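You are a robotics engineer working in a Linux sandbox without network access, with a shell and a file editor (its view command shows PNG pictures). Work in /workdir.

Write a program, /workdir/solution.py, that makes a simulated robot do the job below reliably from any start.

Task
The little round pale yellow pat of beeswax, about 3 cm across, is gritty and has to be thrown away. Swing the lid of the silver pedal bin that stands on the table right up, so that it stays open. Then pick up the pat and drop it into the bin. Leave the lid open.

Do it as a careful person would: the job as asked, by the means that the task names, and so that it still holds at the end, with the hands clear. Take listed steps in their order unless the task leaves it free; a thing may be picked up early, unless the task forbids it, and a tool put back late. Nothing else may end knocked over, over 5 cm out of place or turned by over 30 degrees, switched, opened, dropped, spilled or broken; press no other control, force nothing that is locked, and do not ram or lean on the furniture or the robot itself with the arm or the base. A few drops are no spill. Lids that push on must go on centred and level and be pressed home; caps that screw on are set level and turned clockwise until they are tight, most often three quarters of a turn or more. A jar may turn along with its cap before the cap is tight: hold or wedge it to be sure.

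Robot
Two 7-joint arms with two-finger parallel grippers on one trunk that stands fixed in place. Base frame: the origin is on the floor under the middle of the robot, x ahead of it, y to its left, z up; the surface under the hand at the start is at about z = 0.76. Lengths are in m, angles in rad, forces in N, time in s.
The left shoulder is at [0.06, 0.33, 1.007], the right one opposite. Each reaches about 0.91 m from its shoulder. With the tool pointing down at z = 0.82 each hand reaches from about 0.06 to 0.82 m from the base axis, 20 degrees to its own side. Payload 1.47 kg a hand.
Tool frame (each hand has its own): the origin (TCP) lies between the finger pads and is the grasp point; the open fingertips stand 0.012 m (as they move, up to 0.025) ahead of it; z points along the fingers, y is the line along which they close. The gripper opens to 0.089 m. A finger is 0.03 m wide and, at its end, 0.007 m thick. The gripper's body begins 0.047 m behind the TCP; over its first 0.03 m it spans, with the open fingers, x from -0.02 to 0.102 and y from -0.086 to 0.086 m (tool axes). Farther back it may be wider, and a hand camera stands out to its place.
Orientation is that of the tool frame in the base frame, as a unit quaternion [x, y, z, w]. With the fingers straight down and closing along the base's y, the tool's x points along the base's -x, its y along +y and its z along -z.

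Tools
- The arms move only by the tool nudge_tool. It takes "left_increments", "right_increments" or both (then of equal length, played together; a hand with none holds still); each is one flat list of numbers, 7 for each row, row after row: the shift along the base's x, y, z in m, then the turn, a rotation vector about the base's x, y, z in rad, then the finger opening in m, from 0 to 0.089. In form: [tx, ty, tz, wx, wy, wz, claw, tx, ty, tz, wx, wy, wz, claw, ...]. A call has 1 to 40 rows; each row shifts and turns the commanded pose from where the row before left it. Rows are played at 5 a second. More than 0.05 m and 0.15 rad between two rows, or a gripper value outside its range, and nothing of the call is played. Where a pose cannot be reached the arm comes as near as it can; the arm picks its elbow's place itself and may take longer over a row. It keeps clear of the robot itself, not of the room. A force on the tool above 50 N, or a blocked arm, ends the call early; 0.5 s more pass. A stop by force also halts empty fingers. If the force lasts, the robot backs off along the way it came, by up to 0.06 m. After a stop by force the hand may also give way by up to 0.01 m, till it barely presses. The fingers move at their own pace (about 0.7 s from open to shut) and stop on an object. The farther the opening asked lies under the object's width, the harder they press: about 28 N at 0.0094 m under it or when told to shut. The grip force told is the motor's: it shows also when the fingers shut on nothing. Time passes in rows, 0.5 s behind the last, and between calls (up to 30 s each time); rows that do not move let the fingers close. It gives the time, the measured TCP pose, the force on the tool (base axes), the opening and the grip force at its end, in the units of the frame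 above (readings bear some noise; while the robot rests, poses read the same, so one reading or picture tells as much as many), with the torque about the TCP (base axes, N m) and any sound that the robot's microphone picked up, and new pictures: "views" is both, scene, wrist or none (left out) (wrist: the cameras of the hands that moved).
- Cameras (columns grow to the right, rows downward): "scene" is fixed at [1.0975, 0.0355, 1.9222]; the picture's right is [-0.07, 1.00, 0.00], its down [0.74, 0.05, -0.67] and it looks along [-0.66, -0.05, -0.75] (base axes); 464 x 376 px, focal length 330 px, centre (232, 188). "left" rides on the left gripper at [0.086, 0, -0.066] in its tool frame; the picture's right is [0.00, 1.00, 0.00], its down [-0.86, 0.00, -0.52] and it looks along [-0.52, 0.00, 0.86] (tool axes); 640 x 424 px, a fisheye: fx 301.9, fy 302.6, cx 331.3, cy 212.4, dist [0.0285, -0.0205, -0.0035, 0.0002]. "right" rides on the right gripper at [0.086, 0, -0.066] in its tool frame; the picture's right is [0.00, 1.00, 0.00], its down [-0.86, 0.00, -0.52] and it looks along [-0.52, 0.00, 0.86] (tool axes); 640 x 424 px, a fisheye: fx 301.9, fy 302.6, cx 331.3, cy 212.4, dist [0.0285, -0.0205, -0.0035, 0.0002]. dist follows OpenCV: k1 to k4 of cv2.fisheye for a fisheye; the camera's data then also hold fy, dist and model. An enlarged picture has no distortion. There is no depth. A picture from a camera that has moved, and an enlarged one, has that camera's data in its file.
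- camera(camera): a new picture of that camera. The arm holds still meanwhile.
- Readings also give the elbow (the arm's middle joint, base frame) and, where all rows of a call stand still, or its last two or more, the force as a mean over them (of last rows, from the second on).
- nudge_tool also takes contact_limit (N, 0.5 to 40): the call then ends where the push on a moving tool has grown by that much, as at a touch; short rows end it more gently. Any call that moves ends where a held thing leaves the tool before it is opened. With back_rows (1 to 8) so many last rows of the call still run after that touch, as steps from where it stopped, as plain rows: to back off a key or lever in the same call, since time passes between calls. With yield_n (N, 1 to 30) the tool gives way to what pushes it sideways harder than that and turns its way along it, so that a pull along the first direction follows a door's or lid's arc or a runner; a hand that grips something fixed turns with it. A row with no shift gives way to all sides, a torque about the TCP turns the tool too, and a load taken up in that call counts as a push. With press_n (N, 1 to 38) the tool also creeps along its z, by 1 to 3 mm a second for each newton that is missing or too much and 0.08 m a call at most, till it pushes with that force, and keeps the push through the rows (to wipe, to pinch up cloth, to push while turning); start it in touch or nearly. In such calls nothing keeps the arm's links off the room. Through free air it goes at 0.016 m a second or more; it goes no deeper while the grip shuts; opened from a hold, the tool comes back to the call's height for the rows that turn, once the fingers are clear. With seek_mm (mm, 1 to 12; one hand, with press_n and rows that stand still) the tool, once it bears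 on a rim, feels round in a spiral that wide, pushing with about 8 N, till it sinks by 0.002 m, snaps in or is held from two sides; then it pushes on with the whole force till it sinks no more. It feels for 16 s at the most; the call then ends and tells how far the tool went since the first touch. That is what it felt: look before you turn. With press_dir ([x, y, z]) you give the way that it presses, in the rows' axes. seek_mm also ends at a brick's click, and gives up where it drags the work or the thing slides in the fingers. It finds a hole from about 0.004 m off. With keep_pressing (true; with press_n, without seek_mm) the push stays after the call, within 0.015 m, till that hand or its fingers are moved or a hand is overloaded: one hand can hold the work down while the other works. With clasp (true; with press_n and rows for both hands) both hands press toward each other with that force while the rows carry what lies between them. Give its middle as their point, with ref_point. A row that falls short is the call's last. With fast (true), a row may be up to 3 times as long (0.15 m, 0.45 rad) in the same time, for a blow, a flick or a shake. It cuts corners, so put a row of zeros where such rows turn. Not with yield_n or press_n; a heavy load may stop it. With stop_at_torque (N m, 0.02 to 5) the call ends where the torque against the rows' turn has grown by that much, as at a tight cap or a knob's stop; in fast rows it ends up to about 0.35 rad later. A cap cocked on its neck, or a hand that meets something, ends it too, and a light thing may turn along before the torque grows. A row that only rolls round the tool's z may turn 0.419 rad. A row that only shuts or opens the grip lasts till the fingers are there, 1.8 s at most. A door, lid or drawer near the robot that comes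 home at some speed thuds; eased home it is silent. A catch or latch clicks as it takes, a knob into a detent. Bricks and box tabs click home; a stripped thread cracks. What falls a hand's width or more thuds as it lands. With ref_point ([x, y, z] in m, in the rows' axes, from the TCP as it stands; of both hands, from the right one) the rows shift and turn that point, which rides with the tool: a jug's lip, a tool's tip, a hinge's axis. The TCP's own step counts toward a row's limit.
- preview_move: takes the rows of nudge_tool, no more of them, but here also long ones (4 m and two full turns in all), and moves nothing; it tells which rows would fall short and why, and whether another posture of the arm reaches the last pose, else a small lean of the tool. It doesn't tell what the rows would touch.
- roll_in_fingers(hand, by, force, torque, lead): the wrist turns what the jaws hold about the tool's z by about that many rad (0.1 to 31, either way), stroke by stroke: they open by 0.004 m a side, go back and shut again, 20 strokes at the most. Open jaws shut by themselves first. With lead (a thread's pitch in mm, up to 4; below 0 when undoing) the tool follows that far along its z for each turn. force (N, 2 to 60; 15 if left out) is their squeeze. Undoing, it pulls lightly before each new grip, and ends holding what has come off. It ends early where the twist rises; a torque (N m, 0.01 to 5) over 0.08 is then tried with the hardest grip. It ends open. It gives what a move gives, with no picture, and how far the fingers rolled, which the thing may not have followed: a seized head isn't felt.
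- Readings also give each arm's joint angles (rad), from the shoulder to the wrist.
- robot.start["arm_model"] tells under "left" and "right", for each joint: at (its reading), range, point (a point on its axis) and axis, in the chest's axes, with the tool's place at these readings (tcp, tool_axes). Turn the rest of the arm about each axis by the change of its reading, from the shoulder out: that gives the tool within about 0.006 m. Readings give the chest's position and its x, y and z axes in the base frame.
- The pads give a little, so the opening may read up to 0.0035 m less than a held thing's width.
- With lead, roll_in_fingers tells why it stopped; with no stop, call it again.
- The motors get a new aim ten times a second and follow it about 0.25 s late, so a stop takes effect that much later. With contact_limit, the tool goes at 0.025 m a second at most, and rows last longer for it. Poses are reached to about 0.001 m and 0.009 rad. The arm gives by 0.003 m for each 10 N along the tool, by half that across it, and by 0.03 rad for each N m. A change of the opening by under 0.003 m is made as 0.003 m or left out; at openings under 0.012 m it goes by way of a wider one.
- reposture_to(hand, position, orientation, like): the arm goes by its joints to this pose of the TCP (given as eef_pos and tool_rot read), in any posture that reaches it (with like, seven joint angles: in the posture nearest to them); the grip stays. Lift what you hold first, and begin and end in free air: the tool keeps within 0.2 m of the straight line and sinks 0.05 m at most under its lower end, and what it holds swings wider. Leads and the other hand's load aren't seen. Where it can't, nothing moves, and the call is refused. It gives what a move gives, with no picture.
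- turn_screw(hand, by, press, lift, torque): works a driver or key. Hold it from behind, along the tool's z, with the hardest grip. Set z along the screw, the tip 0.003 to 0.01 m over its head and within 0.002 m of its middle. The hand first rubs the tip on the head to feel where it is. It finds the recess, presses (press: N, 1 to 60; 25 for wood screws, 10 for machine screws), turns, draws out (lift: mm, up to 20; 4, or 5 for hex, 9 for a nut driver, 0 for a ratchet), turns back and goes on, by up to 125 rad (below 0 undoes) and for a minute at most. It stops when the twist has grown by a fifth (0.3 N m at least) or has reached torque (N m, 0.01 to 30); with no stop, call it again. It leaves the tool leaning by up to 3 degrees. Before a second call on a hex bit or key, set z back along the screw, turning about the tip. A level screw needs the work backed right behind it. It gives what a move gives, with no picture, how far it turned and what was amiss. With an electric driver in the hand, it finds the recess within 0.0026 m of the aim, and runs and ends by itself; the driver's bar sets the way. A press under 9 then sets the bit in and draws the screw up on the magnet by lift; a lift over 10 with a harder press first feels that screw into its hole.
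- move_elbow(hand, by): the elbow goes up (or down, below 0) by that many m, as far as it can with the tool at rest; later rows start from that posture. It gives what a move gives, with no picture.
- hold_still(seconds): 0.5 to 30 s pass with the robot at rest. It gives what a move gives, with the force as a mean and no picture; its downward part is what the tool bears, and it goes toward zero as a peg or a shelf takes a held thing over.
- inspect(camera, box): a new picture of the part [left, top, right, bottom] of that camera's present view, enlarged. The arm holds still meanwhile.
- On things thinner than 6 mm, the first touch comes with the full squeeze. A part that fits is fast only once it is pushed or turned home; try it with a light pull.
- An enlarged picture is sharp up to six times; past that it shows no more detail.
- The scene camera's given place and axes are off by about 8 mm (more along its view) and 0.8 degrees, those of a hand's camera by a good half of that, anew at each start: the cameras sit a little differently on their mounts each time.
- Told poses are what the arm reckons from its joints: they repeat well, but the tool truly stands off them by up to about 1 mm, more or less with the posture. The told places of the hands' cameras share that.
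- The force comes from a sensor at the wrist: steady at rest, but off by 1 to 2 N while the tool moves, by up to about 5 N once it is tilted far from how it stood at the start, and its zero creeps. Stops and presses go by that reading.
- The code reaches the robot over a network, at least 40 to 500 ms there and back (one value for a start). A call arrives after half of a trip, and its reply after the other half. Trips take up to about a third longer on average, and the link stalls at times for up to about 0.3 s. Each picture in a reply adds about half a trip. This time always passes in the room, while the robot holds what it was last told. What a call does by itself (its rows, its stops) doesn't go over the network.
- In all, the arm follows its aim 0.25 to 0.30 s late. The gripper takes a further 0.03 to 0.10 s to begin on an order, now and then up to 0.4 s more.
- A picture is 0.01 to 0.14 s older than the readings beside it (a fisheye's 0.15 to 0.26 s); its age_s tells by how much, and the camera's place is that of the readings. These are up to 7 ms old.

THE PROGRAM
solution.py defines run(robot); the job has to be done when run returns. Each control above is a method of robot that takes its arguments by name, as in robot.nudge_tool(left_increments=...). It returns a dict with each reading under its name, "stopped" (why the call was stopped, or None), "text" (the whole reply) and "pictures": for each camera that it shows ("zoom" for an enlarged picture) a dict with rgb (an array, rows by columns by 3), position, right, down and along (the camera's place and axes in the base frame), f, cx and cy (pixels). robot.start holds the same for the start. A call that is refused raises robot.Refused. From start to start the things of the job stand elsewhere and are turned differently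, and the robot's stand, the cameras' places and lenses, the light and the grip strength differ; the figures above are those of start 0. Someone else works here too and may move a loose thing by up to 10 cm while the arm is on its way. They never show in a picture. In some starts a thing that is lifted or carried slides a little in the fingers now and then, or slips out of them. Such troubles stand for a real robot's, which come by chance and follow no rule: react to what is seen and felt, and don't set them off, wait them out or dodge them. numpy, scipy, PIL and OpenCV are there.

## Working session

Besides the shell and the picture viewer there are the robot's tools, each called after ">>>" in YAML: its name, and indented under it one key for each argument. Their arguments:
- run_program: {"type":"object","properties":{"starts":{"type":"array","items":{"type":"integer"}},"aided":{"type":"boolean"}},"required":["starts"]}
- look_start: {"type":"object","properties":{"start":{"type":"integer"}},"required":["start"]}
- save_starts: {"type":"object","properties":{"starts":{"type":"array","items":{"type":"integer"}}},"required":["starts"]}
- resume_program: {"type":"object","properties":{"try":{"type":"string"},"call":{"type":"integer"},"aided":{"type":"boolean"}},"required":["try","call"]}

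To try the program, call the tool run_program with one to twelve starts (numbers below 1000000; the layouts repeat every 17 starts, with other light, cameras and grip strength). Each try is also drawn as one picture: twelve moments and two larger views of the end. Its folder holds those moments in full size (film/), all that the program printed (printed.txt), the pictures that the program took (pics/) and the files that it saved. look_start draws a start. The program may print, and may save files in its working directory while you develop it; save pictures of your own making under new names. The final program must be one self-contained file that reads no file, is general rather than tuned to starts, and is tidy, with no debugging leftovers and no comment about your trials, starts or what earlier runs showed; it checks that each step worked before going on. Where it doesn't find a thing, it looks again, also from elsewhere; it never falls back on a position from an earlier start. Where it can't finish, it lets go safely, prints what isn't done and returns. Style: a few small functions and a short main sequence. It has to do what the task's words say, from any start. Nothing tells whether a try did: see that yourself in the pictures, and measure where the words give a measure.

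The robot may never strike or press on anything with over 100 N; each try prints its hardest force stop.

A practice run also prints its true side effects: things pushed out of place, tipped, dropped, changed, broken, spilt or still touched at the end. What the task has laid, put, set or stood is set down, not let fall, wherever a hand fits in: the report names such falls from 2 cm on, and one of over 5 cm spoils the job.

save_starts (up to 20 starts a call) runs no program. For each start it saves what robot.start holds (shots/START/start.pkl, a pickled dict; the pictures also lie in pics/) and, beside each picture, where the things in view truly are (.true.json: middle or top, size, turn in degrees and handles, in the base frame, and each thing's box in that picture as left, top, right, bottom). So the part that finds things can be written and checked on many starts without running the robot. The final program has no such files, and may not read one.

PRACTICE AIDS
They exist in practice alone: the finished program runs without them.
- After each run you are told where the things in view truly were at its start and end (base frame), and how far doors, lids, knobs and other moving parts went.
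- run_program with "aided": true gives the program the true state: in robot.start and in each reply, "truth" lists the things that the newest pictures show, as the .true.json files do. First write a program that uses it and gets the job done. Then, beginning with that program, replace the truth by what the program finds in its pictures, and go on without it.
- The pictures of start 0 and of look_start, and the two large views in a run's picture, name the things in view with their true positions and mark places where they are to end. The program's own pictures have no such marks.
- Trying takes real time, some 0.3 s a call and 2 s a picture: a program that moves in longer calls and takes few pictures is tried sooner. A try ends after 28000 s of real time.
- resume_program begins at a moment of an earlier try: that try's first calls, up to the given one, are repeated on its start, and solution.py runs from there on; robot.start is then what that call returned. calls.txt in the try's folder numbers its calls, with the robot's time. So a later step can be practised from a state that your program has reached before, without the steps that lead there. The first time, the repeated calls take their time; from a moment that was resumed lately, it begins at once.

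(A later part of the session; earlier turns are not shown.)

View /workdir/pics/a.png

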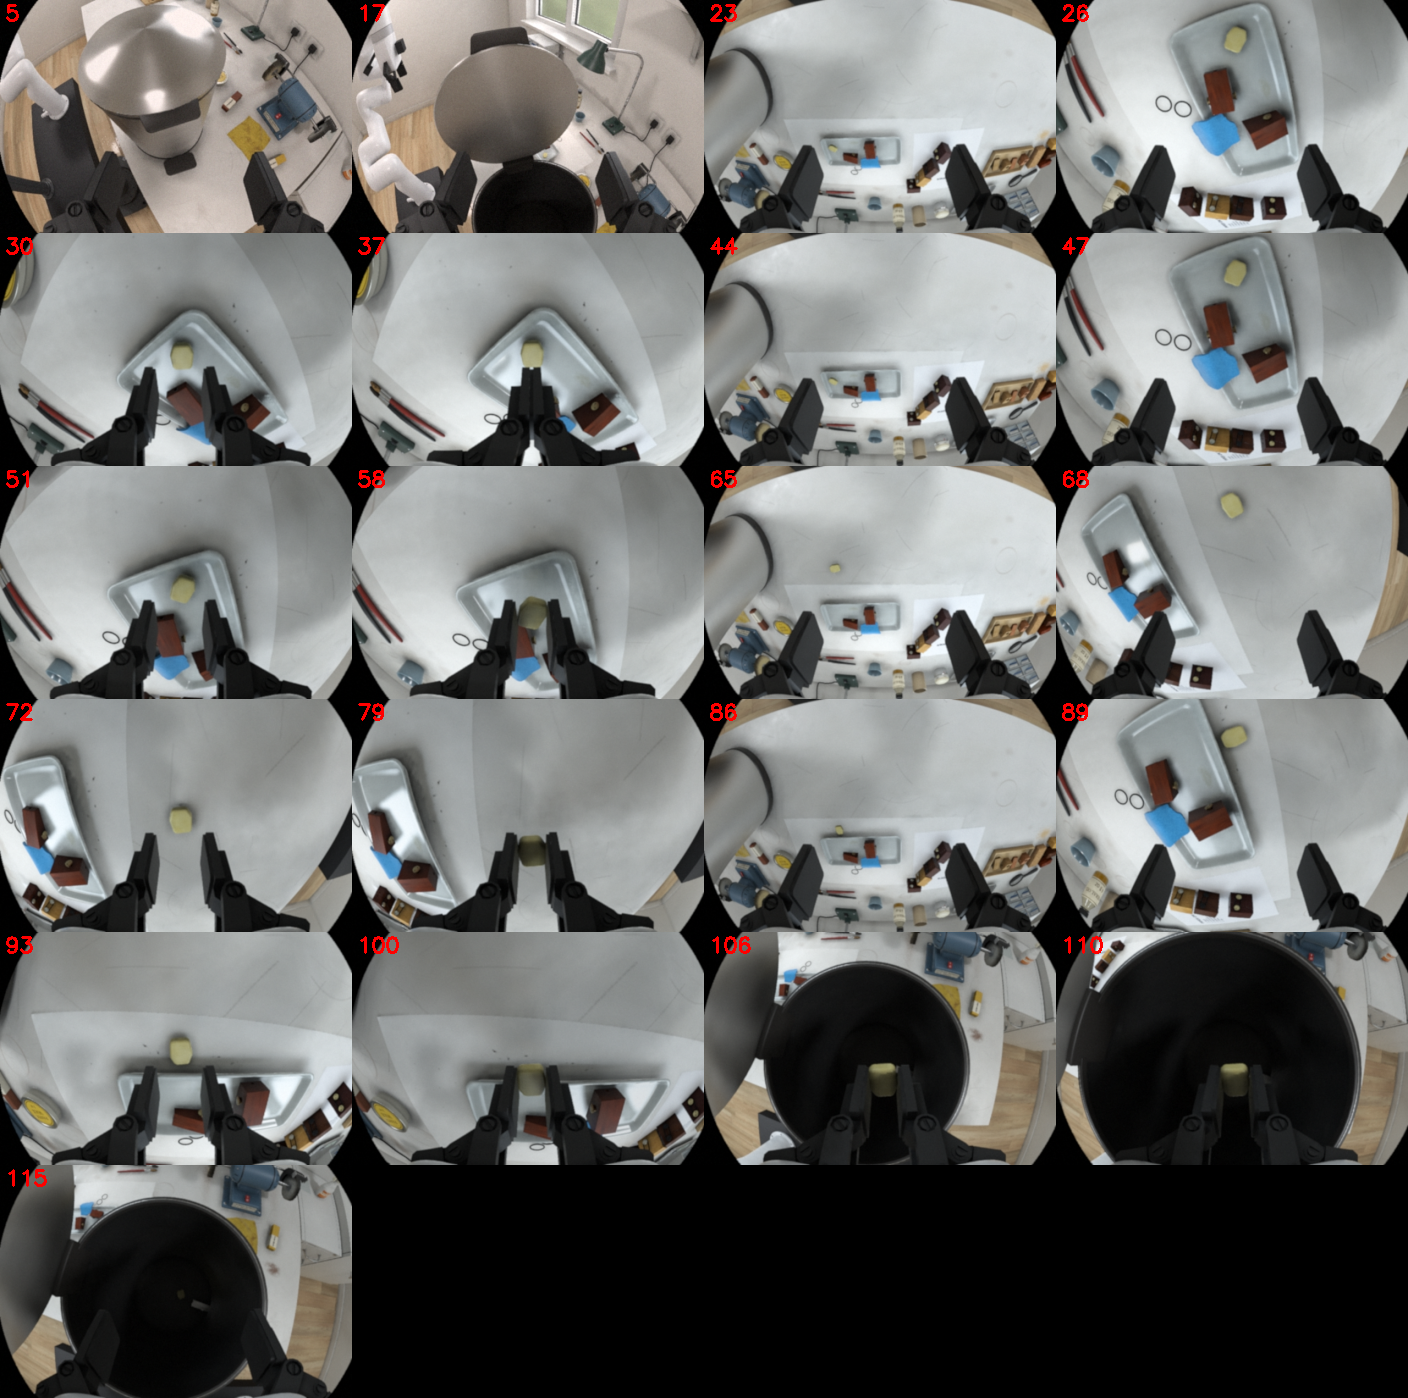

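View /workdir/start0/pics/000_scene.png

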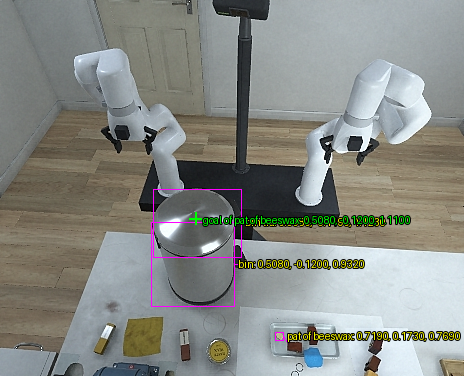

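>>> run_program:
  starts: [0,1,3,11,12,13]
  aided: true

```text
start 0: the program ran to its end; ended at 173 s after 99 calls; force stops 0; side effects: none; picture: runs/009_start0/film.png
truly, at the start (base frame, m): bin lid middle [0.508, -0.119, 1.123], turned to -0.0 degrees (shut 0.0, open 94.0); pat of beeswax middle [0.719, 0.173, 0.769], turned -125.0 degrees; bin middle [0.508, -0.12, 0.932], turned -154.0 degrees
truly, at the end (base frame, m): bin lid middle [0.573, -0.254, 1.234], turned to 94.0 degrees (shut 0.0, open 94.0); pat of beeswax middle [0.528, -0.152, 0.788], turned -39.0 degrees; bin middle [0.508, -0.122, 0.932], turned -154.0 degrees; bin pedal middle [0.441, 0.013, 0.799], turned to -0.0 degrees (shut 0.0, open 6.0); padauk pipe bowl middle [0.713, 0.28, 0.776], turned -175.0 degrees; head of the work lamp middle [1.0, 0.266, 1.17], turned to 0.0 degrees (shut -30.0, open 20.0)
truly, parts that move: bin lid turns from 0 (shut) to 94 (open) degrees: -0 at the start, -0 to 94 on the way, 94 at the end; bin pedal turns from 0 (shut) to 6 (open) degrees: -0 at the start, -0 to -0 on the way, -0 at the end; head of the work lamp turns from -30 (shut) to 20 (open) degrees: 0 at the start, 0 to 0 on the way, 0 at the end; left eye shield of the buffer turns from 0 (shut) to 95 (open) degrees: -0 at the start, -0 to -0 on the way, -0 at the end
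anded pose now lies on the row's line, as far along as t"]
   TRUE pat of beeswax ([0.622, 0.162, 0.764], -165.0, 2)
79 142.3 l 1 [0.6228, 0.1622, 0.7869] [0.4, 0.4, -0.1] 0.0304 [2.5, -1.32, -1.73, 1.64, -1.33, 1.4, -1.97] 
80 143.7 l 2 [0.6229, 0.1623, 0.7868] [0.2, 0.0, -0.1] 0.0205 [2.5, -1.32, -1.73, 1.64, -1.33, 1.4, -1.97] 
   TRUE pat of beeswax ([0.622, 0.162, 0.765], -165.0, 2)
81 145.2 l 4 [0.6225, 0.1621, 0.816] [0.1, 0.3, -0.2] 0.0205 [2.5, -1.28, -1.69, 1.63, -1.29, 1.44, -1.98] 
   TRUE pat of beeswax ([0.622, 0.162, 0.794], -165.0, 2)
   # holds 0.0205 0.3538
84 148.2 l 5 [0.6228, 0.1621, 0.9004] [0.1, 0.1, -0.3] 0.0205 [2.5, -1.17, -1.59, 1.55, -1.17, 1.56, -2.02] 
   TRUE pat of beeswax ([0.622, 0.163, 0.878], -165.0, 2)
   # travel [[0.56, 0.17, 0.9, 0.0, 0.0, 1.57]] 0.0655
85 151.6 l 12 [0.5621, 0.1733, 0.9006] [0.1, 0.0, -0.4] 0.0205 [2.31, -1.01, -1.59, 1.84, -1.03, 1.41, -0.61] 
   TRUE pat of beeswax ([0.562, 0.173, 0.878], -88.0, 2)
   # travel [[0.56, 0.17, 1.18, 0.3, 0.0, 2.4]] 0.0686
86 154.9 l 10 [0.5621, 0.1723, 1.179] [-0.1, 0.2, -0.3] 0.0205 [2.17, -0.59, -1.27, 1.5, -0.79, 1.58, 0.04] 
   TRUE pat of beeswax ([0.569, 0.172, 1.158], -41.0, 16)
   # travel [[0.49, -0.09, 1.18, 0.42, -0.43, 2.35]] 0.045
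87 157.7 l 8 [0.4907, -0.0875, 1.1784] [0.7, 0.1, -0.2] 0.0205 [2.52, -0.56, -1.36, 1.65, -0.79, 1.06, 0.44] 
   TRUE pat of beeswax ([0.5, -0.097, 1.16], -42.0, 32)
   TRUE pat of beeswax ([0.499, -0.097, 1.161], -43.0, 32)
   # mouth [0.5113, -0.1322, 2.0095] 0.8012093
90 160.0 l 1 [0.4906, -0.0954, 1.1786] [0.4, 0.5, 0.1] 0.0205 [2.56, -0.55, -1.39, 1.63, -0.79, 1.06, 0.45] 
   TRUE pat of beeswax ([0.5, -0.105, 1.16], -43.0, 33)
91 163.3 l 6 [0.4893, -0.0967, 1.112] [0.4, 0.1, 0.0] 0.0205 [2.52, -0.58, -1.43, 1.81, -0.85, 0.9, 0.51] 
   TRUE pat of beeswax ([0.498, -0.106, 1.094], -43.0, 32)
   TRUE pat of beeswax ([0.499, -0.106, 1.094], -43.0, 32)
   # holds 0.0205 0.4538
94 166.0 l 2 [0.4894, -0.0966, 1.1123] [0.4, 0.0, 0.0] 0.0505 [2.52, -0.58, -1.43, 1.81, -0.85, 0.91, 0.51] ['heard: thud']
   TRUE pat of beeswax ([0.528, -0.152, 0.788], -39.0, 0)
95 167.2 l 2 [0.4897, -0.0965, 1.178] [0.4, 0.1, -0.3] 0.0505 [2.57, -0.55, -1.39, 1.63, -0.79, 1.06, 0.45] 
96 168.7 l 2 [0.4899, -0.0965, 1.178] [0.2, 0.0, 0.0] 0.0889 [2.57, -0.55, -1.39, 1.63, -0.79, 1.06, 0.45] 
   # travel [[0.56, 0.17, 1.18, 0.3, 0.0, 2.4]] 0.045
99 172.6 l 8 [0.5611, 0.1722, 1.181] [0.0, 0.0, -0.1] 0.0889 [2.16, -0.59, -1.27, 1.5, -0.79, 1.59, 0.04]

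start 1: the program ran to its end; ended at 176 s after 93 calls; force stops 0; side effects: none; picture: runs/009_start1/film.png
truly, at the start (base frame, m): bin lid middle [0.501, -0.1, 1.123], turned to -0.0 degrees (shut 0.0, open 94.0); pat of beeswax middle [0.769, 0.173, 0.769], turned -125.0 degrees; bin middle [0.502, -0.1, 0.932], turned -74.0 degrees
truly, at the end (base frame, m): bin lid middle [0.644, -0.06, 1.234], turned to 94.0 degrees (shut 0.0, open 94.0); pat of beeswax middle [0.782, 0.169, 0.769], turned -128.0 degrees; bin middle [0.502, -0.1, 0.932], turned -74.0 degrees; padauk pipe stem middle [0.802, 0.222, 0.776], turned 86.0 degrees; padauk pipe bowl middle [0.763, 0.283, 0.776], turned -175.0 degrees; oblong dish middle [0.778, 0.255, 0.769], turned -87.0 degrees; blue polishing cloth middle [0.83, 0.28, 0.773], its own corners [[0.799, 0.3, 0.768], [0.81, 0.252, 0.77], [0.856, 0.261, 0.765], [0.849, 0.309, 0.767]], 94% lying open; paper towel middle [0.815, 0.285, 0.76], its own corners [[0.675, 0.535, 0.761], [0.675, 0.035, 0.762], [0.955, 0.035, 0.763], [0.955, 0.535, 0.76]], 100% lying open; rosewood pipe stem middle [0.931, 0.417, 0.794], turned -88.0 degrees; maple pipe stem middle [0.886, 0.445, 0.794], turned -28.0 degrees; walnut pipe stem middle [0.841, 0.463, 0.795], turned -35.0 degrees; maple pipe bowl middle [0.886, 0.445, 0.778], turned -28.0 degrees; rosewood pipe bowl middle [0.931, 0.418, 0.778], turned -88.0 degrees; walnut pipe bowl middle [0.841, 0.463, 0.779], turned -35.0 degrees; bloodwood pipe stem middle [0.779, 0.487, 0.794], turned -27.0 degrees; oil brush middle [1.006, 0.124, 0.766], turned -86.0 degrees
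truly, parts that move: bin lid turns from 0 (shut) to 94 (open) degrees: -0 at the start, -0 to 94 on the way, 94 at the end; bin pedal turns from 0 (shut) to 6 (open) degrees: -0 at the start, -0 to -0 on the way, -0 at the end
 now lies on the row's line, as far along as th"]
76 145.6 l 1 [0.7723, 0.1709, 0.798] [0.1, 0.3, -0.5] 0.0336 [2.95, -1.46, -1.73, 0.77, -1.4, 1.46, -1.32] 
77 147.1 l 2 [0.7723, 0.1709, 0.798] [0.0, 0.2, -0.2] 0.0 [2.95, -1.46, -1.73, 0.77, -1.4, 1.46, -1.32] 
   TRUE pat of beeswax ([0.782, 0.169, 0.769], -128.0, 0)
78 148.7 l 4 [0.7726, 0.1711, 0.8278] [-0.2, -0.2, -0.5] 0.0 [2.96, -1.42, -1.72, 0.74, -1.39, 1.5, -1.33] 
   # holds 0.0 0.1231
81 151.8 l 6 [0.7726, 0.1708, 0.8025] [0.3, 0.4, 0.0] 0.0 [2.96, -1.45, -1.73, 0.76, -1.4, 1.47, -1.32] 
82 153.4 l 2 [0.7726, 0.171, 0.8024] [0.1, 0.5, 0.0] 0.034 [2.95, -1.45, -1.73, 0.76, -1.4, 1.46, -1.32] 
83 155.2 l 5 [0.7705, 0.172, 0.8989] [0.3, 0.2, 0.1] 0.034 [3.05, -1.32, -1.7, 0.58, -1.35, 1.62, -1.39] 
84 156.9 l 2 [0.7711, 0.1711, 0.8995] [-0.2, 0.5, -0.1] 0.0888 [3.06, -1.32, -1.7, 0.56, -1.35, 1.62, -1.4] 
   # travel [[0.47, 0.32, 1.05, 0.0, 0.0, 0.0]] 0.1004
85 160.4 l 12 [0.4692, 0.318, 1.0495] [-0.1, 0.4, -0.1] 0.0888 [1.94, -1.32, -0.94, 1.94, -1.07, 2.03, -2.2] 
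   # spots [([0.7813, 0.1706], [0.34, 0.04, -0.05, 0.09, 0.07], np.float64(0.8)), ([0.3573, 0.1021], [0.17, 0.15, -0.46, 0.08, 0.07], np.float64(4.1)), ([0.3608, -0.0257], [0.18, 0.16, -0.49, -0.32, 0.73], np.float64(4.7))]
   # travel [[0.81, 0.24, 0.88, 0.11, -0.02, 1.31]] 0.1526
88 165.9 l 12 [0.7954, 0.2384, 0.8873] [0.0, 0.6, -0.1] 0.0888 [3.06, -1.38, -1.62, 0.4, -1.46, 1.61, -1.55] ['left hand out of reach, approached as far as the arm can: row 12 (row 12: joint 1 at its end (1 is at the shoulder); short by 0.013 m and 0.035 rad)']
the left hand did not get to [0.81 0.24 0.88]
89 167.0 l 2 [0.7956, 0.2386, 0.8874] [-0.2, 0.4, 0.0] 0.0888 [3.05, -1.38, -1.62, 0.4, -1.46, 1.61, -1.55] 
   # travel [[0.47, 0.32, 1.05, 0.0, 0.0, 0.0]] 0.1535
90 170.7 l 12 [0.4689, 0.3176, 1.0493] [-0.4, 0.3, -0.3] 0.0888 [1.92, -1.31, -0.95, 1.94, -1.05, 2.01, -2.21] 
   # spots [([0.7811, 0.1702], [0.34, 0.04, -0.03, 0.11, 0.1], np.float64(0.8)), ([0.8573, 0.7391], [0.3, 0.15, -0.12, 0.13, 0.65], np.float64(3.3)), ([0.3569, 0.1029], [0.18, 0.15, -0.46, -0.18, 0.36], np.float64(4.1))]
   # travel [[0.81, 0.24, 0.88, 0.11, -0.02, 1.31]] 0.1534
93 176.2 l 12 [0.7921, 0.2378, 0.8887] [-0.1, -0.4, -0.6] 0.0888 [3.06, -1.37, -1.66, 0.41, -1.43, 1.62, -1.56] ['left hand out of reach, approached as far as the arm can: row 12 (row 12: joint 1 at its end (1 is at the shoulder); short by 0.016 m and 0.052 rad)']
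the left hand did not get to [0.81 0.24 0.88]

start 3: the program ran to its end; ended at 133 s after 79 calls; force stops 0; side effects: none; picture: runs/009_start3/film.png
truly, at the start (base frame, m): bin lid middle [0.503, -0.109, 1.123], turned to -0.0 degrees (shut 0.0, open 94.0); pat of beeswax middle [0.719, 0.123, 0.769], turned -125.0 degrees; bin middle [0.504, -0.11, 0.932], turned -151.0 degrees
truly, at the end (base frame, m): bin lid middle [0.575, -0.24, 1.234], turned to 94.0 degrees (shut 0.0, open 94.0); pat of beeswax middle [0.498, -0.096, 0.788], turned -18.0 degrees; bin middle [0.504, -0.11, 0.932], turned -151.0 degrees; bin pedal middle [0.432, 0.022, 0.799], turned to -0.0 degrees (shut 0.0, open 6.0); padauk pipe bowl middle [0.713, 0.233, 0.776], turned -175.0 degrees; oblong dish middle [0.728, 0.205, 0.769], turned -87.0 degrees
truly, parts that move: bin lid turns from 0 (shut) to 94 (open) degrees: -0 at the start, -0 to 94 on the way, 94 at the end; bin pedal turns from 0 (shut) to 6 (open) degrees: -0 at the start, -0 to -0 on the way, -0 at the end
5, 0.97, -1.24, 1.46, -1.16] ["stopped in row 10 (left hand): the force on the tool changed by as much as was asked; the commanded pose now lies on the row's line, as far along as t"]
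   TRUE pat of beeswax ([0.719, 0.122, 0.769], -125.0, 0)
59 105.7 l 1 [0.7195, 0.1233, 0.7937] [0.0, 0.5, 0.2] 0.0336 [2.93, -1.36, -1.85, 0.97, -1.24, 1.46, -1.16] 
   TRUE pat of beeswax ([0.719, 0.123, 0.769], -125.0, 0)
60 106.9 l 2 [0.7194, 0.1233, 0.7937] [0.0, 0.8, 0.2] 0.0224 [2.93, -1.36, -1.85, 0.97, -1.24, 1.46, -1.16] 
61 108.3 l 4 [0.719, 0.1228, 0.8243] [-0.1, 0.6, -0.1] 0.0224 [2.94, -1.32, -1.83, 0.95, -1.22, 1.51, -1.17] 
   TRUE pat of beeswax ([0.719, 0.122, 0.799], -125.0, 0)
   # holds 0.0224 0.5692
64 110.8 l 4 [0.7189, 0.1232, 0.8995] [0.1, 0.9, -0.1] 0.0204 [3.0, -1.24, -1.8, 0.81, -1.17, 1.64, -1.22] 
   TRUE pat of beeswax ([0.72, 0.126, 0.874], -103.0, 1)
   # travel [[0.56, 0.18, 0.9, 0.0, 0.0, 1.57]] 0.0636
65 113.0 l 5 [0.5567, 0.1839, 0.9] [-0.1, 0.5, 0.2] 0.0204 [2.27, -1.04, -1.56, 1.87, -1.06, 1.44, -0.61] 
   TRUE pat of beeswax ([0.556, 0.187, 0.875], -86.0, 1)
   # travel [[0.56, 0.18, 1.18, 0.3, 0.0, 2.4]] 0.0675
66 116.1 l 10 [0.5566, 0.1843, 1.1805] [-0.3, 0.9, 1.0] 0.0204 [2.12, -0.64, -1.2, 1.53, -0.84, 1.61, 0.06] 
   TRUE pat of beeswax ([0.561, 0.187, 1.155], -36.0, 17)
   # travel [[0.48, -0.08, 1.18, 0.43, -0.42, 2.36]] 0.045
67 118.6 l 8 [0.4836, -0.0773, 1.1774] [-1.4, 2.4, 0.9] 0.02 [2.46, -0.6, -1.28, 1.7, -0.83, 1.07, 0.48] 
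   TRUE pat of beeswax ([0.491, -0.086, 1.154], -36.0, 33)
   # mouth [0.5088, -0.1177, 2.0619] 0.8435361
70 120.5 l 1 [0.487, -0.0816, 1.1788] [-2.0, 2.0, 1.0] 0.02 [2.5, -0.58, -1.31, 1.67, -0.82, 1.09, 0.47] 
   TRUE pat of beeswax ([0.494, -0.09, 1.155], -36.0, 32)
71 123.8 l 6 [0.485, -0.0833, 1.1131] [-2.1, 2.0, 1.0] 0.02 [2.45, -0.62, -1.35, 1.85, -0.9, 0.93, 0.55] 
   TRUE pat of beeswax ([0.492, -0.092, 1.09], -36.0, 32)
   # holds 0.02 0.4385
74 126.3 l 2 [0.485, -0.0833, 1.1131] [-1.9, 2.4, 1.0] 0.0504 [2.45, -0.62, -1.35, 1.85, -0.9, 0.93, 0.55] ['heard: thud']
   TRUE pat of beeswax ([0.498, -0.096, 0.788], -18.0, 0)
75 127.3 l 2 [0.4854, -0.0826, 1.1784] [-1.9, 2.4, 0.7] 0.0504 [2.5, -0.59, -1.31, 1.67, -0.83, 1.09, 0.48] 
76 128.8 l 2 [0.4855, -0.0827, 1.1787] [-1.6, 2.2, 0.8] 0.0888 [2.5, -0.59, -1.31, 1.67, -0.83, 1.09, 0.48] 
   # travel [[0.56, 0.18, 1.18, 0.3, 0.0, 2.4]] 0.0456
79 132.5 l 8 [0.5565, 0.184, 1.1799] [-1.2, 1.0, 0.9] 0.0888 [2.12, -0.64, -1.2, 1.53, -0.84, 1.61, 0.05]

start 11: the program ran to its end; ended at 151 s after 76 calls; force stops 0; side effects: none; picture: runs/009_start11/film.png
truly, at the start (base frame, m): bin lid middle [0.526, -0.096, 1.123], turned to -0.0 degrees (shut 0.0, open 94.0); pat of beeswax middle [0.769, 0.123, 0.769], turned -125.0 degrees; bin middle [0.526, -0.095, 0.932], turned -18.0 degrees
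truly, at the end (base frame, m): bin lid middle [0.572, 0.046, 1.234], turned to 94.0 degrees (shut 0.0, open 94.0); pat of beeswax middle [0.769, 0.123, 0.769], turned -125.0 degrees; bin middle [0.526, -0.095, 0.932], turned -18.0 degrees; padauk pipe bowl middle [0.762, 0.233, 0.776], turned -175.0 degrees; padauk pipe stem middle [0.802, 0.172, 0.776], turned 86.0 degrees; oblong dish middle [0.778, 0.205, 0.769], turned -88.0 degrees; blue polishing cloth middle [0.829, 0.23, 0.773], its own corners [[0.799, 0.249, 0.768], [0.81, 0.201, 0.77], [0.856, 0.211, 0.765], [0.849, 0.259, 0.768]], 94% lying open; paper towel middle [0.815, 0.235, 0.76], its own corners [[0.675, 0.485, 0.761], [0.675, -0.015, 0.762], [0.955, -0.015, 0.763], [0.955, 0.485, 0.76]], 100% lying open; rubber ring middle [0.859, 0.186, 0.762]; rubber ring middle [0.882, 0.171, 0.762]; walnut pipe stem middle [0.841, 0.413, 0.795], turned -35.0 degrees; maple pipe stem middle [0.886, 0.395, 0.794], turned -28.0 degrees; rosewood pipe stem middle [0.931, 0.367, 0.794], turned -88.0 degrees; maple pipe bowl middle [0.886, 0.395, 0.778], turned -28.0 degrees; walnut pipe bowl middle [0.841, 0.413, 0.779], turned -35.0 degrees; rosewood pipe bowl middle [0.931, 0.368, 0.778], turned -88.0 degrees
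truly, parts that move: bin lid turns from 0 (shut) to 94 (open) degrees: -0 at the start, -0 to 94 on the way, 94 at the end; bin pedal turns from 0 (shut) to 6 (open) degrees: -0 at the start, -0 to -0 on the way, -0 at the end
23.2 l 2 [0.7644, 0.1238, 0.8609] [0.2, 0.4, -0.1] 0.0888 [3.07, -1.39, -1.66, 0.66, -1.43, 1.56, -1.81] 
   # travel [[0.49, 0.33, 1.05, 0.0, 0.0, 0.0]] 0.072
62 127.0 l 12 [0.4881, 0.3267, 1.0507] [0.0, 0.1, -0.4] 0.0888 [1.94, -1.29, -0.97, 1.88, -1.08, 2.01, -2.26] 
   # spots [([0.8447, -0.0664], [0.4, 0.12, -0.7, 0.34, 0.99], np.float64(4.8)), ([0.9279, 0.7495], [0.22, 0.14, -0.13, -0.92, 0.43], np.float64(4.8)), ([0.8513, -0.1184], [0.39, 0.12, -0.61, 0.3, 1.13], np.float64(4.9))]
   # travel [[0.7, 0.29, 1.05, 0.0, 0.0, 0.2]] 0.1513
65 131.7 l 7 [0.7033, 0.2888, 1.0498] [0.0, -0.2, -0.4] 0.0888 [2.79, -1.11, -1.47, 0.68, -1.34, 1.98, -2.53] 
   # spots [([0.7674, 0.1233], [0.38, 0.06, -0.21, 0.03, 0.15], np.float64(1.1)), ([0.8269, -0.2646], [0.42, 0.15, -0.57, 0.25, 0.69], np.float64(4.1)), ([0.8571, -0.1143], [0.36, 0.12, -0.53, -0.89, 1.41], np.float64(6.5))]
   # travel [[0.79, 0.19, 0.88, 0.1, -0.03, 1.31]] 0.1295
68 136.9 l 11 [0.7788, 0.2009, 0.9059] [0.6, 0.3, 0.6] 0.0888 [3.07, -1.34, -1.62, 0.47, -1.43, 1.66, -1.58] ['left hand out of reach, approached as far as the arm can: row 10 (row 10: joint 1 at its end (1 is at the shoulder); short by 0.01 m and 0.052 rad)']
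the left hand did not get to [0.79 0.19 0.88]
69 138.0 l 2 [0.7788, 0.2017, 0.9055] [0.1, -0.3, 0.2] 0.0888 [3.07, -1.34, -1.62, 0.47, -1.44, 1.66, -1.58] 
   # travel [[0.49, 0.33, 1.05, 0.0, 0.0, 0.0]] 0.1284
70 141.5 l 11 [0.4882, 0.3263, 1.0498] [0.2, 0.2, 0.2] 0.0888 [1.93, -1.27, -0.99, 1.88, -1.06, 1.99, -2.27] 
   # spots [([0.9291, 0.7522], [0.22, 0.15, -0.11, -0.79, 0.45], np.float64(4.5)), ([0.8648, -0.1193], [0.38, 0.12, -0.59, -0.07, 1.14], np.float64(4.7)), ([0.8379, -0.3437], [0.41, 0.14, -0.41, 1.01, 0.61], np.float64(5.2))]
   # travel [[0.7, 0.29, 1.05, 0.0, 0.0, 0.2]] 0.1514
73 146.0 l 7 [0.7029, 0.2878, 1.0505] [0.0, 0.2, 0.1] 0.0888 [2.79, -1.09, -1.51, 0.68, -1.3, 1.97, -2.54] 
   # spots [([0.7674, 0.1237], [0.38, 0.05, -0.21, 0.01, 0.18], np.float64(1.0)), ([0.8299, -0.2627], [0.42, 0.15, -0.59, 0.03, 0.77], np.float64(4.3)), ([0.8542, -0.1157], [0.35, 0.11, -0.53, -0.9, 1.42], np.float64(6.5))]
   # travel [[0.79, 0.19, 0.88, 0.1, -0.03, 1.31]] 0.1298
76 151.3 l 11 [0.782, 0.1977, 0.8966] [0.0, 0.2, -0.5] 0.0888 [3.06, -1.35, -1.66, 0.49, -1.39, 1.62, -1.53] ['left hand out of reach, approached as far as the arm can: row 11 (row 11: joint 1 at its end (1 is at the shoulder); short by 0.02 m and 0.105 rad)']
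the left hand did not get to [0.79 0.19 0.88]

start 12: the program ran to its end; ended at 97 s after 49 calls; force stops 0; side effects: none; picture: runs/009_start12/film.png
truly, at the start (base frame, m): bin lid middle [0.471, -0.133, 1.123], turned to -0.0 degrees (shut 0.0, open 94.0); pat of beeswax middle [0.719, 0.223, 0.769], turned -125.0 degrees; bin middle [0.472, -0.132, 0.932], turned -49.0 degrees; bin pedal middle [0.358, -0.23, 0.799], turned to -0.0 degrees (shut 0.0, open 6.0)
truly, at the end (base frame, m): bin lid middle [0.584, -0.035, 1.234], turned to 94.0 degrees (shut 0.0, open 94.0); pat of beeswax middle [0.719, 0.223, 0.769], turned -125.0 degrees; bin middle [0.472, -0.132, 0.932], turned -49.0 degrees; padauk pipe bowl middle [0.713, 0.333, 0.776], turned -175.0 degrees; oblong dish middle [0.728, 0.305, 0.769], turned -88.0 degrees; padauk pipe stem middle [0.752, 0.272, 0.776], turned 86.0 degrees; blue polishing cloth middle [0.78, 0.33, 0.773], its own corners [[0.749, 0.349, 0.767], [0.76, 0.302, 0.77], [0.806, 0.311, 0.765], [0.799, 0.359, 0.768]], 94% lying open; paper towel middle [0.765, 0.335, 0.76], its own corners [[0.625, 0.585, 0.761], [0.625, 0.085, 0.762], [0.905, 0.085, 0.763], [0.905, 0.585, 0.76]], 100% lying open; bloodwood pipe stem middle [0.729, 0.537, 0.794], turned -27.0 degrees; bloodwood pipe bowl middle [0.729, 0.537, 0.778], turned -27.0 degrees; maple pipe stem middle [0.836, 0.495, 0.794], turned -28.0 degrees; maple pipe bowl middle [0.836, 0.495, 0.778], turned -28.0 degrees; lid middle [0.785, 0.025, 0.78], turned -78.0 degrees; rosewood pipe stem middle [0.881, 0.467, 0.794], turned -88.0 degrees; rosewood pipe bowl middle [0.881, 0.468, 0.778], turned -88.0 degrees; order list middle [0.806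, 0.568, 0.761], its own corners [[0.66, 0.667, 0.76], [0.674, 0.452, 0.761], [0.952, 0.47, 0.76], [0.938, 0.685, 0.76]], 100% lying open
truly, parts that move: bin lid turns from 0 (shut) to 94 (open) degrees: -0 at the start, -0 to 94 on the way, 94 at the end; bin pedal turns from 0 (shut) to 6 (open) degrees: -0 at the start, -0 to -0 on the way, -0 at the end
 to [0.74 0.29 0.88]
35 74.9 l 2 [0.5836, 0.2883, 0.9683] [-0.3, 0.0, 0.0] 0.0888 [-2.18, -1.64, 0.96, 1.7, 1.57, 2.19, 3.06] 
   # travel [[0.44, 0.29, 1.05, 0.0, 0.0, 0.0]] 0.1595
36 77.1 l 6 [0.4356, 0.2865, 1.0499] [-0.1, 0.2, -0.5] 0.0888 [-1.97, -1.6, 0.73, 2.0, 1.17, 2.33, 2.16] 
   # spots [([0.7212, 0.225], [0.32, 0.03, -0.0, 0.04, 0.15], np.float64(0.6)), ([0.8063, -0.3807], [0.37, 0.12, -0.22, 0.59, 0.73], np.float64(3.8)), ([0.8173, 0.7922], [0.31, 0.15, -0.24, -1.0, 0.44], np.float64(5.1))]
   # travel [[0.74, 0.29, 0.88, 0.0, -0.0, 1.31]] 0.1587
39 81.6 l 11 [0.583, 0.2887, 0.969] [0.0, -0.1, -0.1] 0.0888 [-2.18, -1.65, 0.95, 1.7, 1.57, 2.19, 3.06] ['left hand out of reach, approached as far as the arm can: row 6 (row 6: joint 7 at its end (1 is at the shoulder); short by 0.021 m and 0.087 rad)']
the left hand did not get to [0.74 0.29 0.88]
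40 83.5 l 2 [0.5828, 0.2887, 0.9678] [0.0, -0.5, 0.1] 0.0888 [-2.18, -1.65, 0.95, 1.7, 1.57, 2.18, 3.06] 
   # travel [[0.44, 0.29, 1.05, 0.0, 0.0, 0.0]] 0.1585
41 85.9 l 6 [0.4369, 0.2861, 1.0506] [0.2, -0.5, -0.2] 0.0888 [-1.99, -1.59, 0.73, 1.98, 1.17, 2.34, 2.15] 
   # spots [([0.7215, 0.2249], [0.32, 0.04, -0.01, 0.04, 0.17], np.float64(0.5)), ([0.909, 0.5118], [0.25, 0.15, -0.13, -0.38, 0.36], np.float64(3.4)), ([0.8065, -0.3808], [0.38, 0.12, -0.21, 0.63, 0.76], np.float64(3.9))]
   # travel [[0.74, 0.29, 0.88, 0.0, -0.0, 1.31]] 0.1599
44 89.7 l 12 [0.5835, 0.2878, 0.9672] [0.4, -0.2, -0.1] 0.0888 [-2.17, -1.62, 0.98, 1.69, 1.54, 2.16, 3.06] ['left hand out of reach, approached as far as the arm can: row 6 (row 6: joint 7 at its end (1 is at the shoulder); short by 0.005 m and 0.017 rad)']
the left hand did not get to [0.74 0.29 0.88]
45 90.7 l 2 [0.583, 0.288, 0.9675] [-0.4, 0.0, -0.2] 0.0888 [-2.17, -1.62, 0.98, 1.69, 1.54, 2.16, 3.06] 
   # travel [[0.44, 0.29, 1.05, 0.0, 0.0, 0.0]] 0.1586
46 93.0 l 6 [0.4356, 0.2864, 1.0504] [0.1, 0.1, -0.2] 0.0888 [-1.94, -1.57, 0.75, 2.0, 1.15, 2.29, 2.17] 
   # spots [([0.7219, 0.2246], [0.32, 0.04, -0.0, 0.02, 0.14], np.float64(0.6)), ([0.8066, -0.3808], [0.37, 0.12, -0.22, 0.61, 0.83], np.float64(4.1))]
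   # travel [[0.74, 0.29, 0.88, 0.0, -0.0, 1.31]] 0.159
49 96.8 l 11 [0.5831, 0.2888, 0.969] [0.1, 0.0, -0.3] 0.0888 [-2.19, -1.64, 0.96, 1.69, 1.57, 2.19, 3.06] ['left hand out of reach, approached as far as the arm can: row 6 (row 6: joint 7 at its end (1 is at the shoulder); short by 0.021 m and 0.087 rad)']
the left hand did not get to [0.74 0.29 0.88]

start 13: the program ran to its end; ended at 145 s after 75 calls; force stops 0; side effects: none; picture: runs/009_start13/film.png
truly, at the start (base frame, m): bin lid middle [0.503, -0.124, 1.123], turned to -0.0 degrees (shut 0.0, open 94.0); pat of beeswax middle [0.719, 0.223, 0.769], turned -125.0 degrees; bin middle [0.504, -0.125, 0.932], turned -121.0 degrees
truly, at the end (base frame, m): bin lid middle [0.632, -0.202, 1.234], turned to 94.0 degrees (shut 0.0, open 94.0); pat of beeswax middle [0.518, -0.124, 0.788], turned -61.0 degrees; bin middle [0.506, -0.123, 0.932], turned -122.0 degrees
truly, parts that move: bin lid turns from 0 (shut) to 94 (open) degrees: -0 at the start, -0 to 94 on the way, 94 at the end; bin pedal turns from 0 (shut) to 6 (open) degrees: -0 at the start, -0 to -0 on the way, -0 at the end; left eye shield of the buffer turns from 0 (shut) to 95 (open) degrees: -0 at the start, -0 to -0 on the way, -0 at the end
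now lies on the row's line, as far along as th"]
   TRUE pat of beeswax ([0.718, 0.221, 0.769], -125.0, 0)
55 112.8 l 1 [0.7199, 0.2233, 0.7961] [0.1, -0.1, -0.2] 0.0345 [2.81, -1.08, -2.29, 1.19, -0.79, 1.2, -1.36] 
   TRUE pat of beeswax ([0.718, 0.222, 0.769], -125.0, 0)
56 114.6 l 2 [0.7199, 0.2234, 0.7959] [0.2, 0.0, 0.0] 0.0205 [2.81, -1.08, -2.29, 1.19, -0.79, 1.2, -1.36] 
   TRUE pat of beeswax ([0.718, 0.219, 0.769], -109.0, 1)
57 116.2 l 4 [0.7204, 0.2233, 0.8256] [0.2, -0.3, -0.4] 0.0205 [2.81, -1.04, -2.26, 1.17, -0.78, 1.26, -1.37] 
   TRUE pat of beeswax ([0.719, 0.219, 0.799], -109.0, 1)
   # holds 0.0205 0.5846
60 119.3 l 4 [0.7195, 0.2234, 0.9004] [0.1, -0.3, -0.6] 0.0205 [2.82, -0.98, -2.2, 1.07, -0.74, 1.41, -1.4] 
   TRUE pat of beeswax ([0.718, 0.219, 0.874], -109.0, 1)
   # travel [[0.56, 0.17, 0.9, 0.0, 0.0, 1.57]] 0.0666
61 121.9 l 5 [0.559, 0.1696, 0.9004] [0.0, -0.2, -0.4] 0.0205 [2.47, -0.5, -2.01, 1.9, -0.52, 1.07, -0.9] 
   TRUE pat of beeswax ([0.558, 0.166, 0.874], -92.0, 1)
   # travel [[0.56, 0.17, 1.18, 0.3, 0.0, 2.4]] 0.067
62 125.2 l 10 [0.5609, 0.1712, 1.1804] [0.1, -1.0, -0.8] 0.0205 [2.11, 0.12, -1.86, 1.55, 0.04, 1.33, -0.47] 
   TRUE pat of beeswax ([0.57, 0.169, 1.156], -45.0, 16)
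   # travel [[0.47, -0.1, 1.18, 0.42, -0.43, 2.35]] 0.045
63 128.3 l 9 [0.4743, -0.1019, 1.1777] [0.4, -1.4, -1.9] 0.0205 [2.33, 0.32, -1.73, 1.69, 0.47, 0.92, -0.27] 
   TRUE pat of beeswax ([0.486, -0.114, 1.157], -47.0, 34)
   # mouth [0.5238, -0.1255, 2.6055] 0.8215811
66 130.9 l 1 [0.4892, -0.1014, 1.1788] [0.3, -1.6, -2.1] 0.0205 [2.19, 0.3, -1.61, 1.64, 0.45, 0.93, -0.27] 
   TRUE pat of beeswax ([0.501, -0.113, 1.158], -47.0, 34)
67 134.4 l 6 [0.4895, -0.1013, 1.1132] [0.4, -1.6, -1.9] 0.0205 [2.23, 0.31, -1.59, 1.83, 0.49, 0.75, -0.31] 
   TRUE pat of beeswax ([0.501, -0.113, 1.093], -46.0, 34)
   TRUE pat of beeswax ([0.501, -0.114, 1.093], -46.0, 34)
   # holds 0.0205 0.4385
70 137.6 l 2 [0.4894, -0.1014, 1.1132] [0.3, -1.6, -2.0] 0.0504 [2.23, 0.31, -1.59, 1.83, 0.49, 0.75, -0.31] ['heard: thud']
   TRUE pat of beeswax ([0.518, -0.124, 0.788], -61.0, 0)
71 138.8 l 2 [0.4895, -0.1014, 1.1784] [1.0, -1.6, -1.9] 0.0504 [2.19, 0.3, -1.6, 1.64, 0.44, 0.92, -0.26] 
72 140.4 l 2 [0.4894, -0.1014, 1.1783] [0.4, -1.7, -2.1] 0.0888 [2.19, 0.3, -1.6, 1.64, 0.44, 0.92, -0.26] 
   # travel [[0.56, 0.17, 1.18, 0.3, 0.0, 2.4]] 0.0451
75 144.9 l 9 [0.5586, 0.1695, 1.1802] [0.2, -1.4, -0.7] 0.0888 [2.05, 0.14, -1.81, 1.55, 0.07, 1.34, -0.49]
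```

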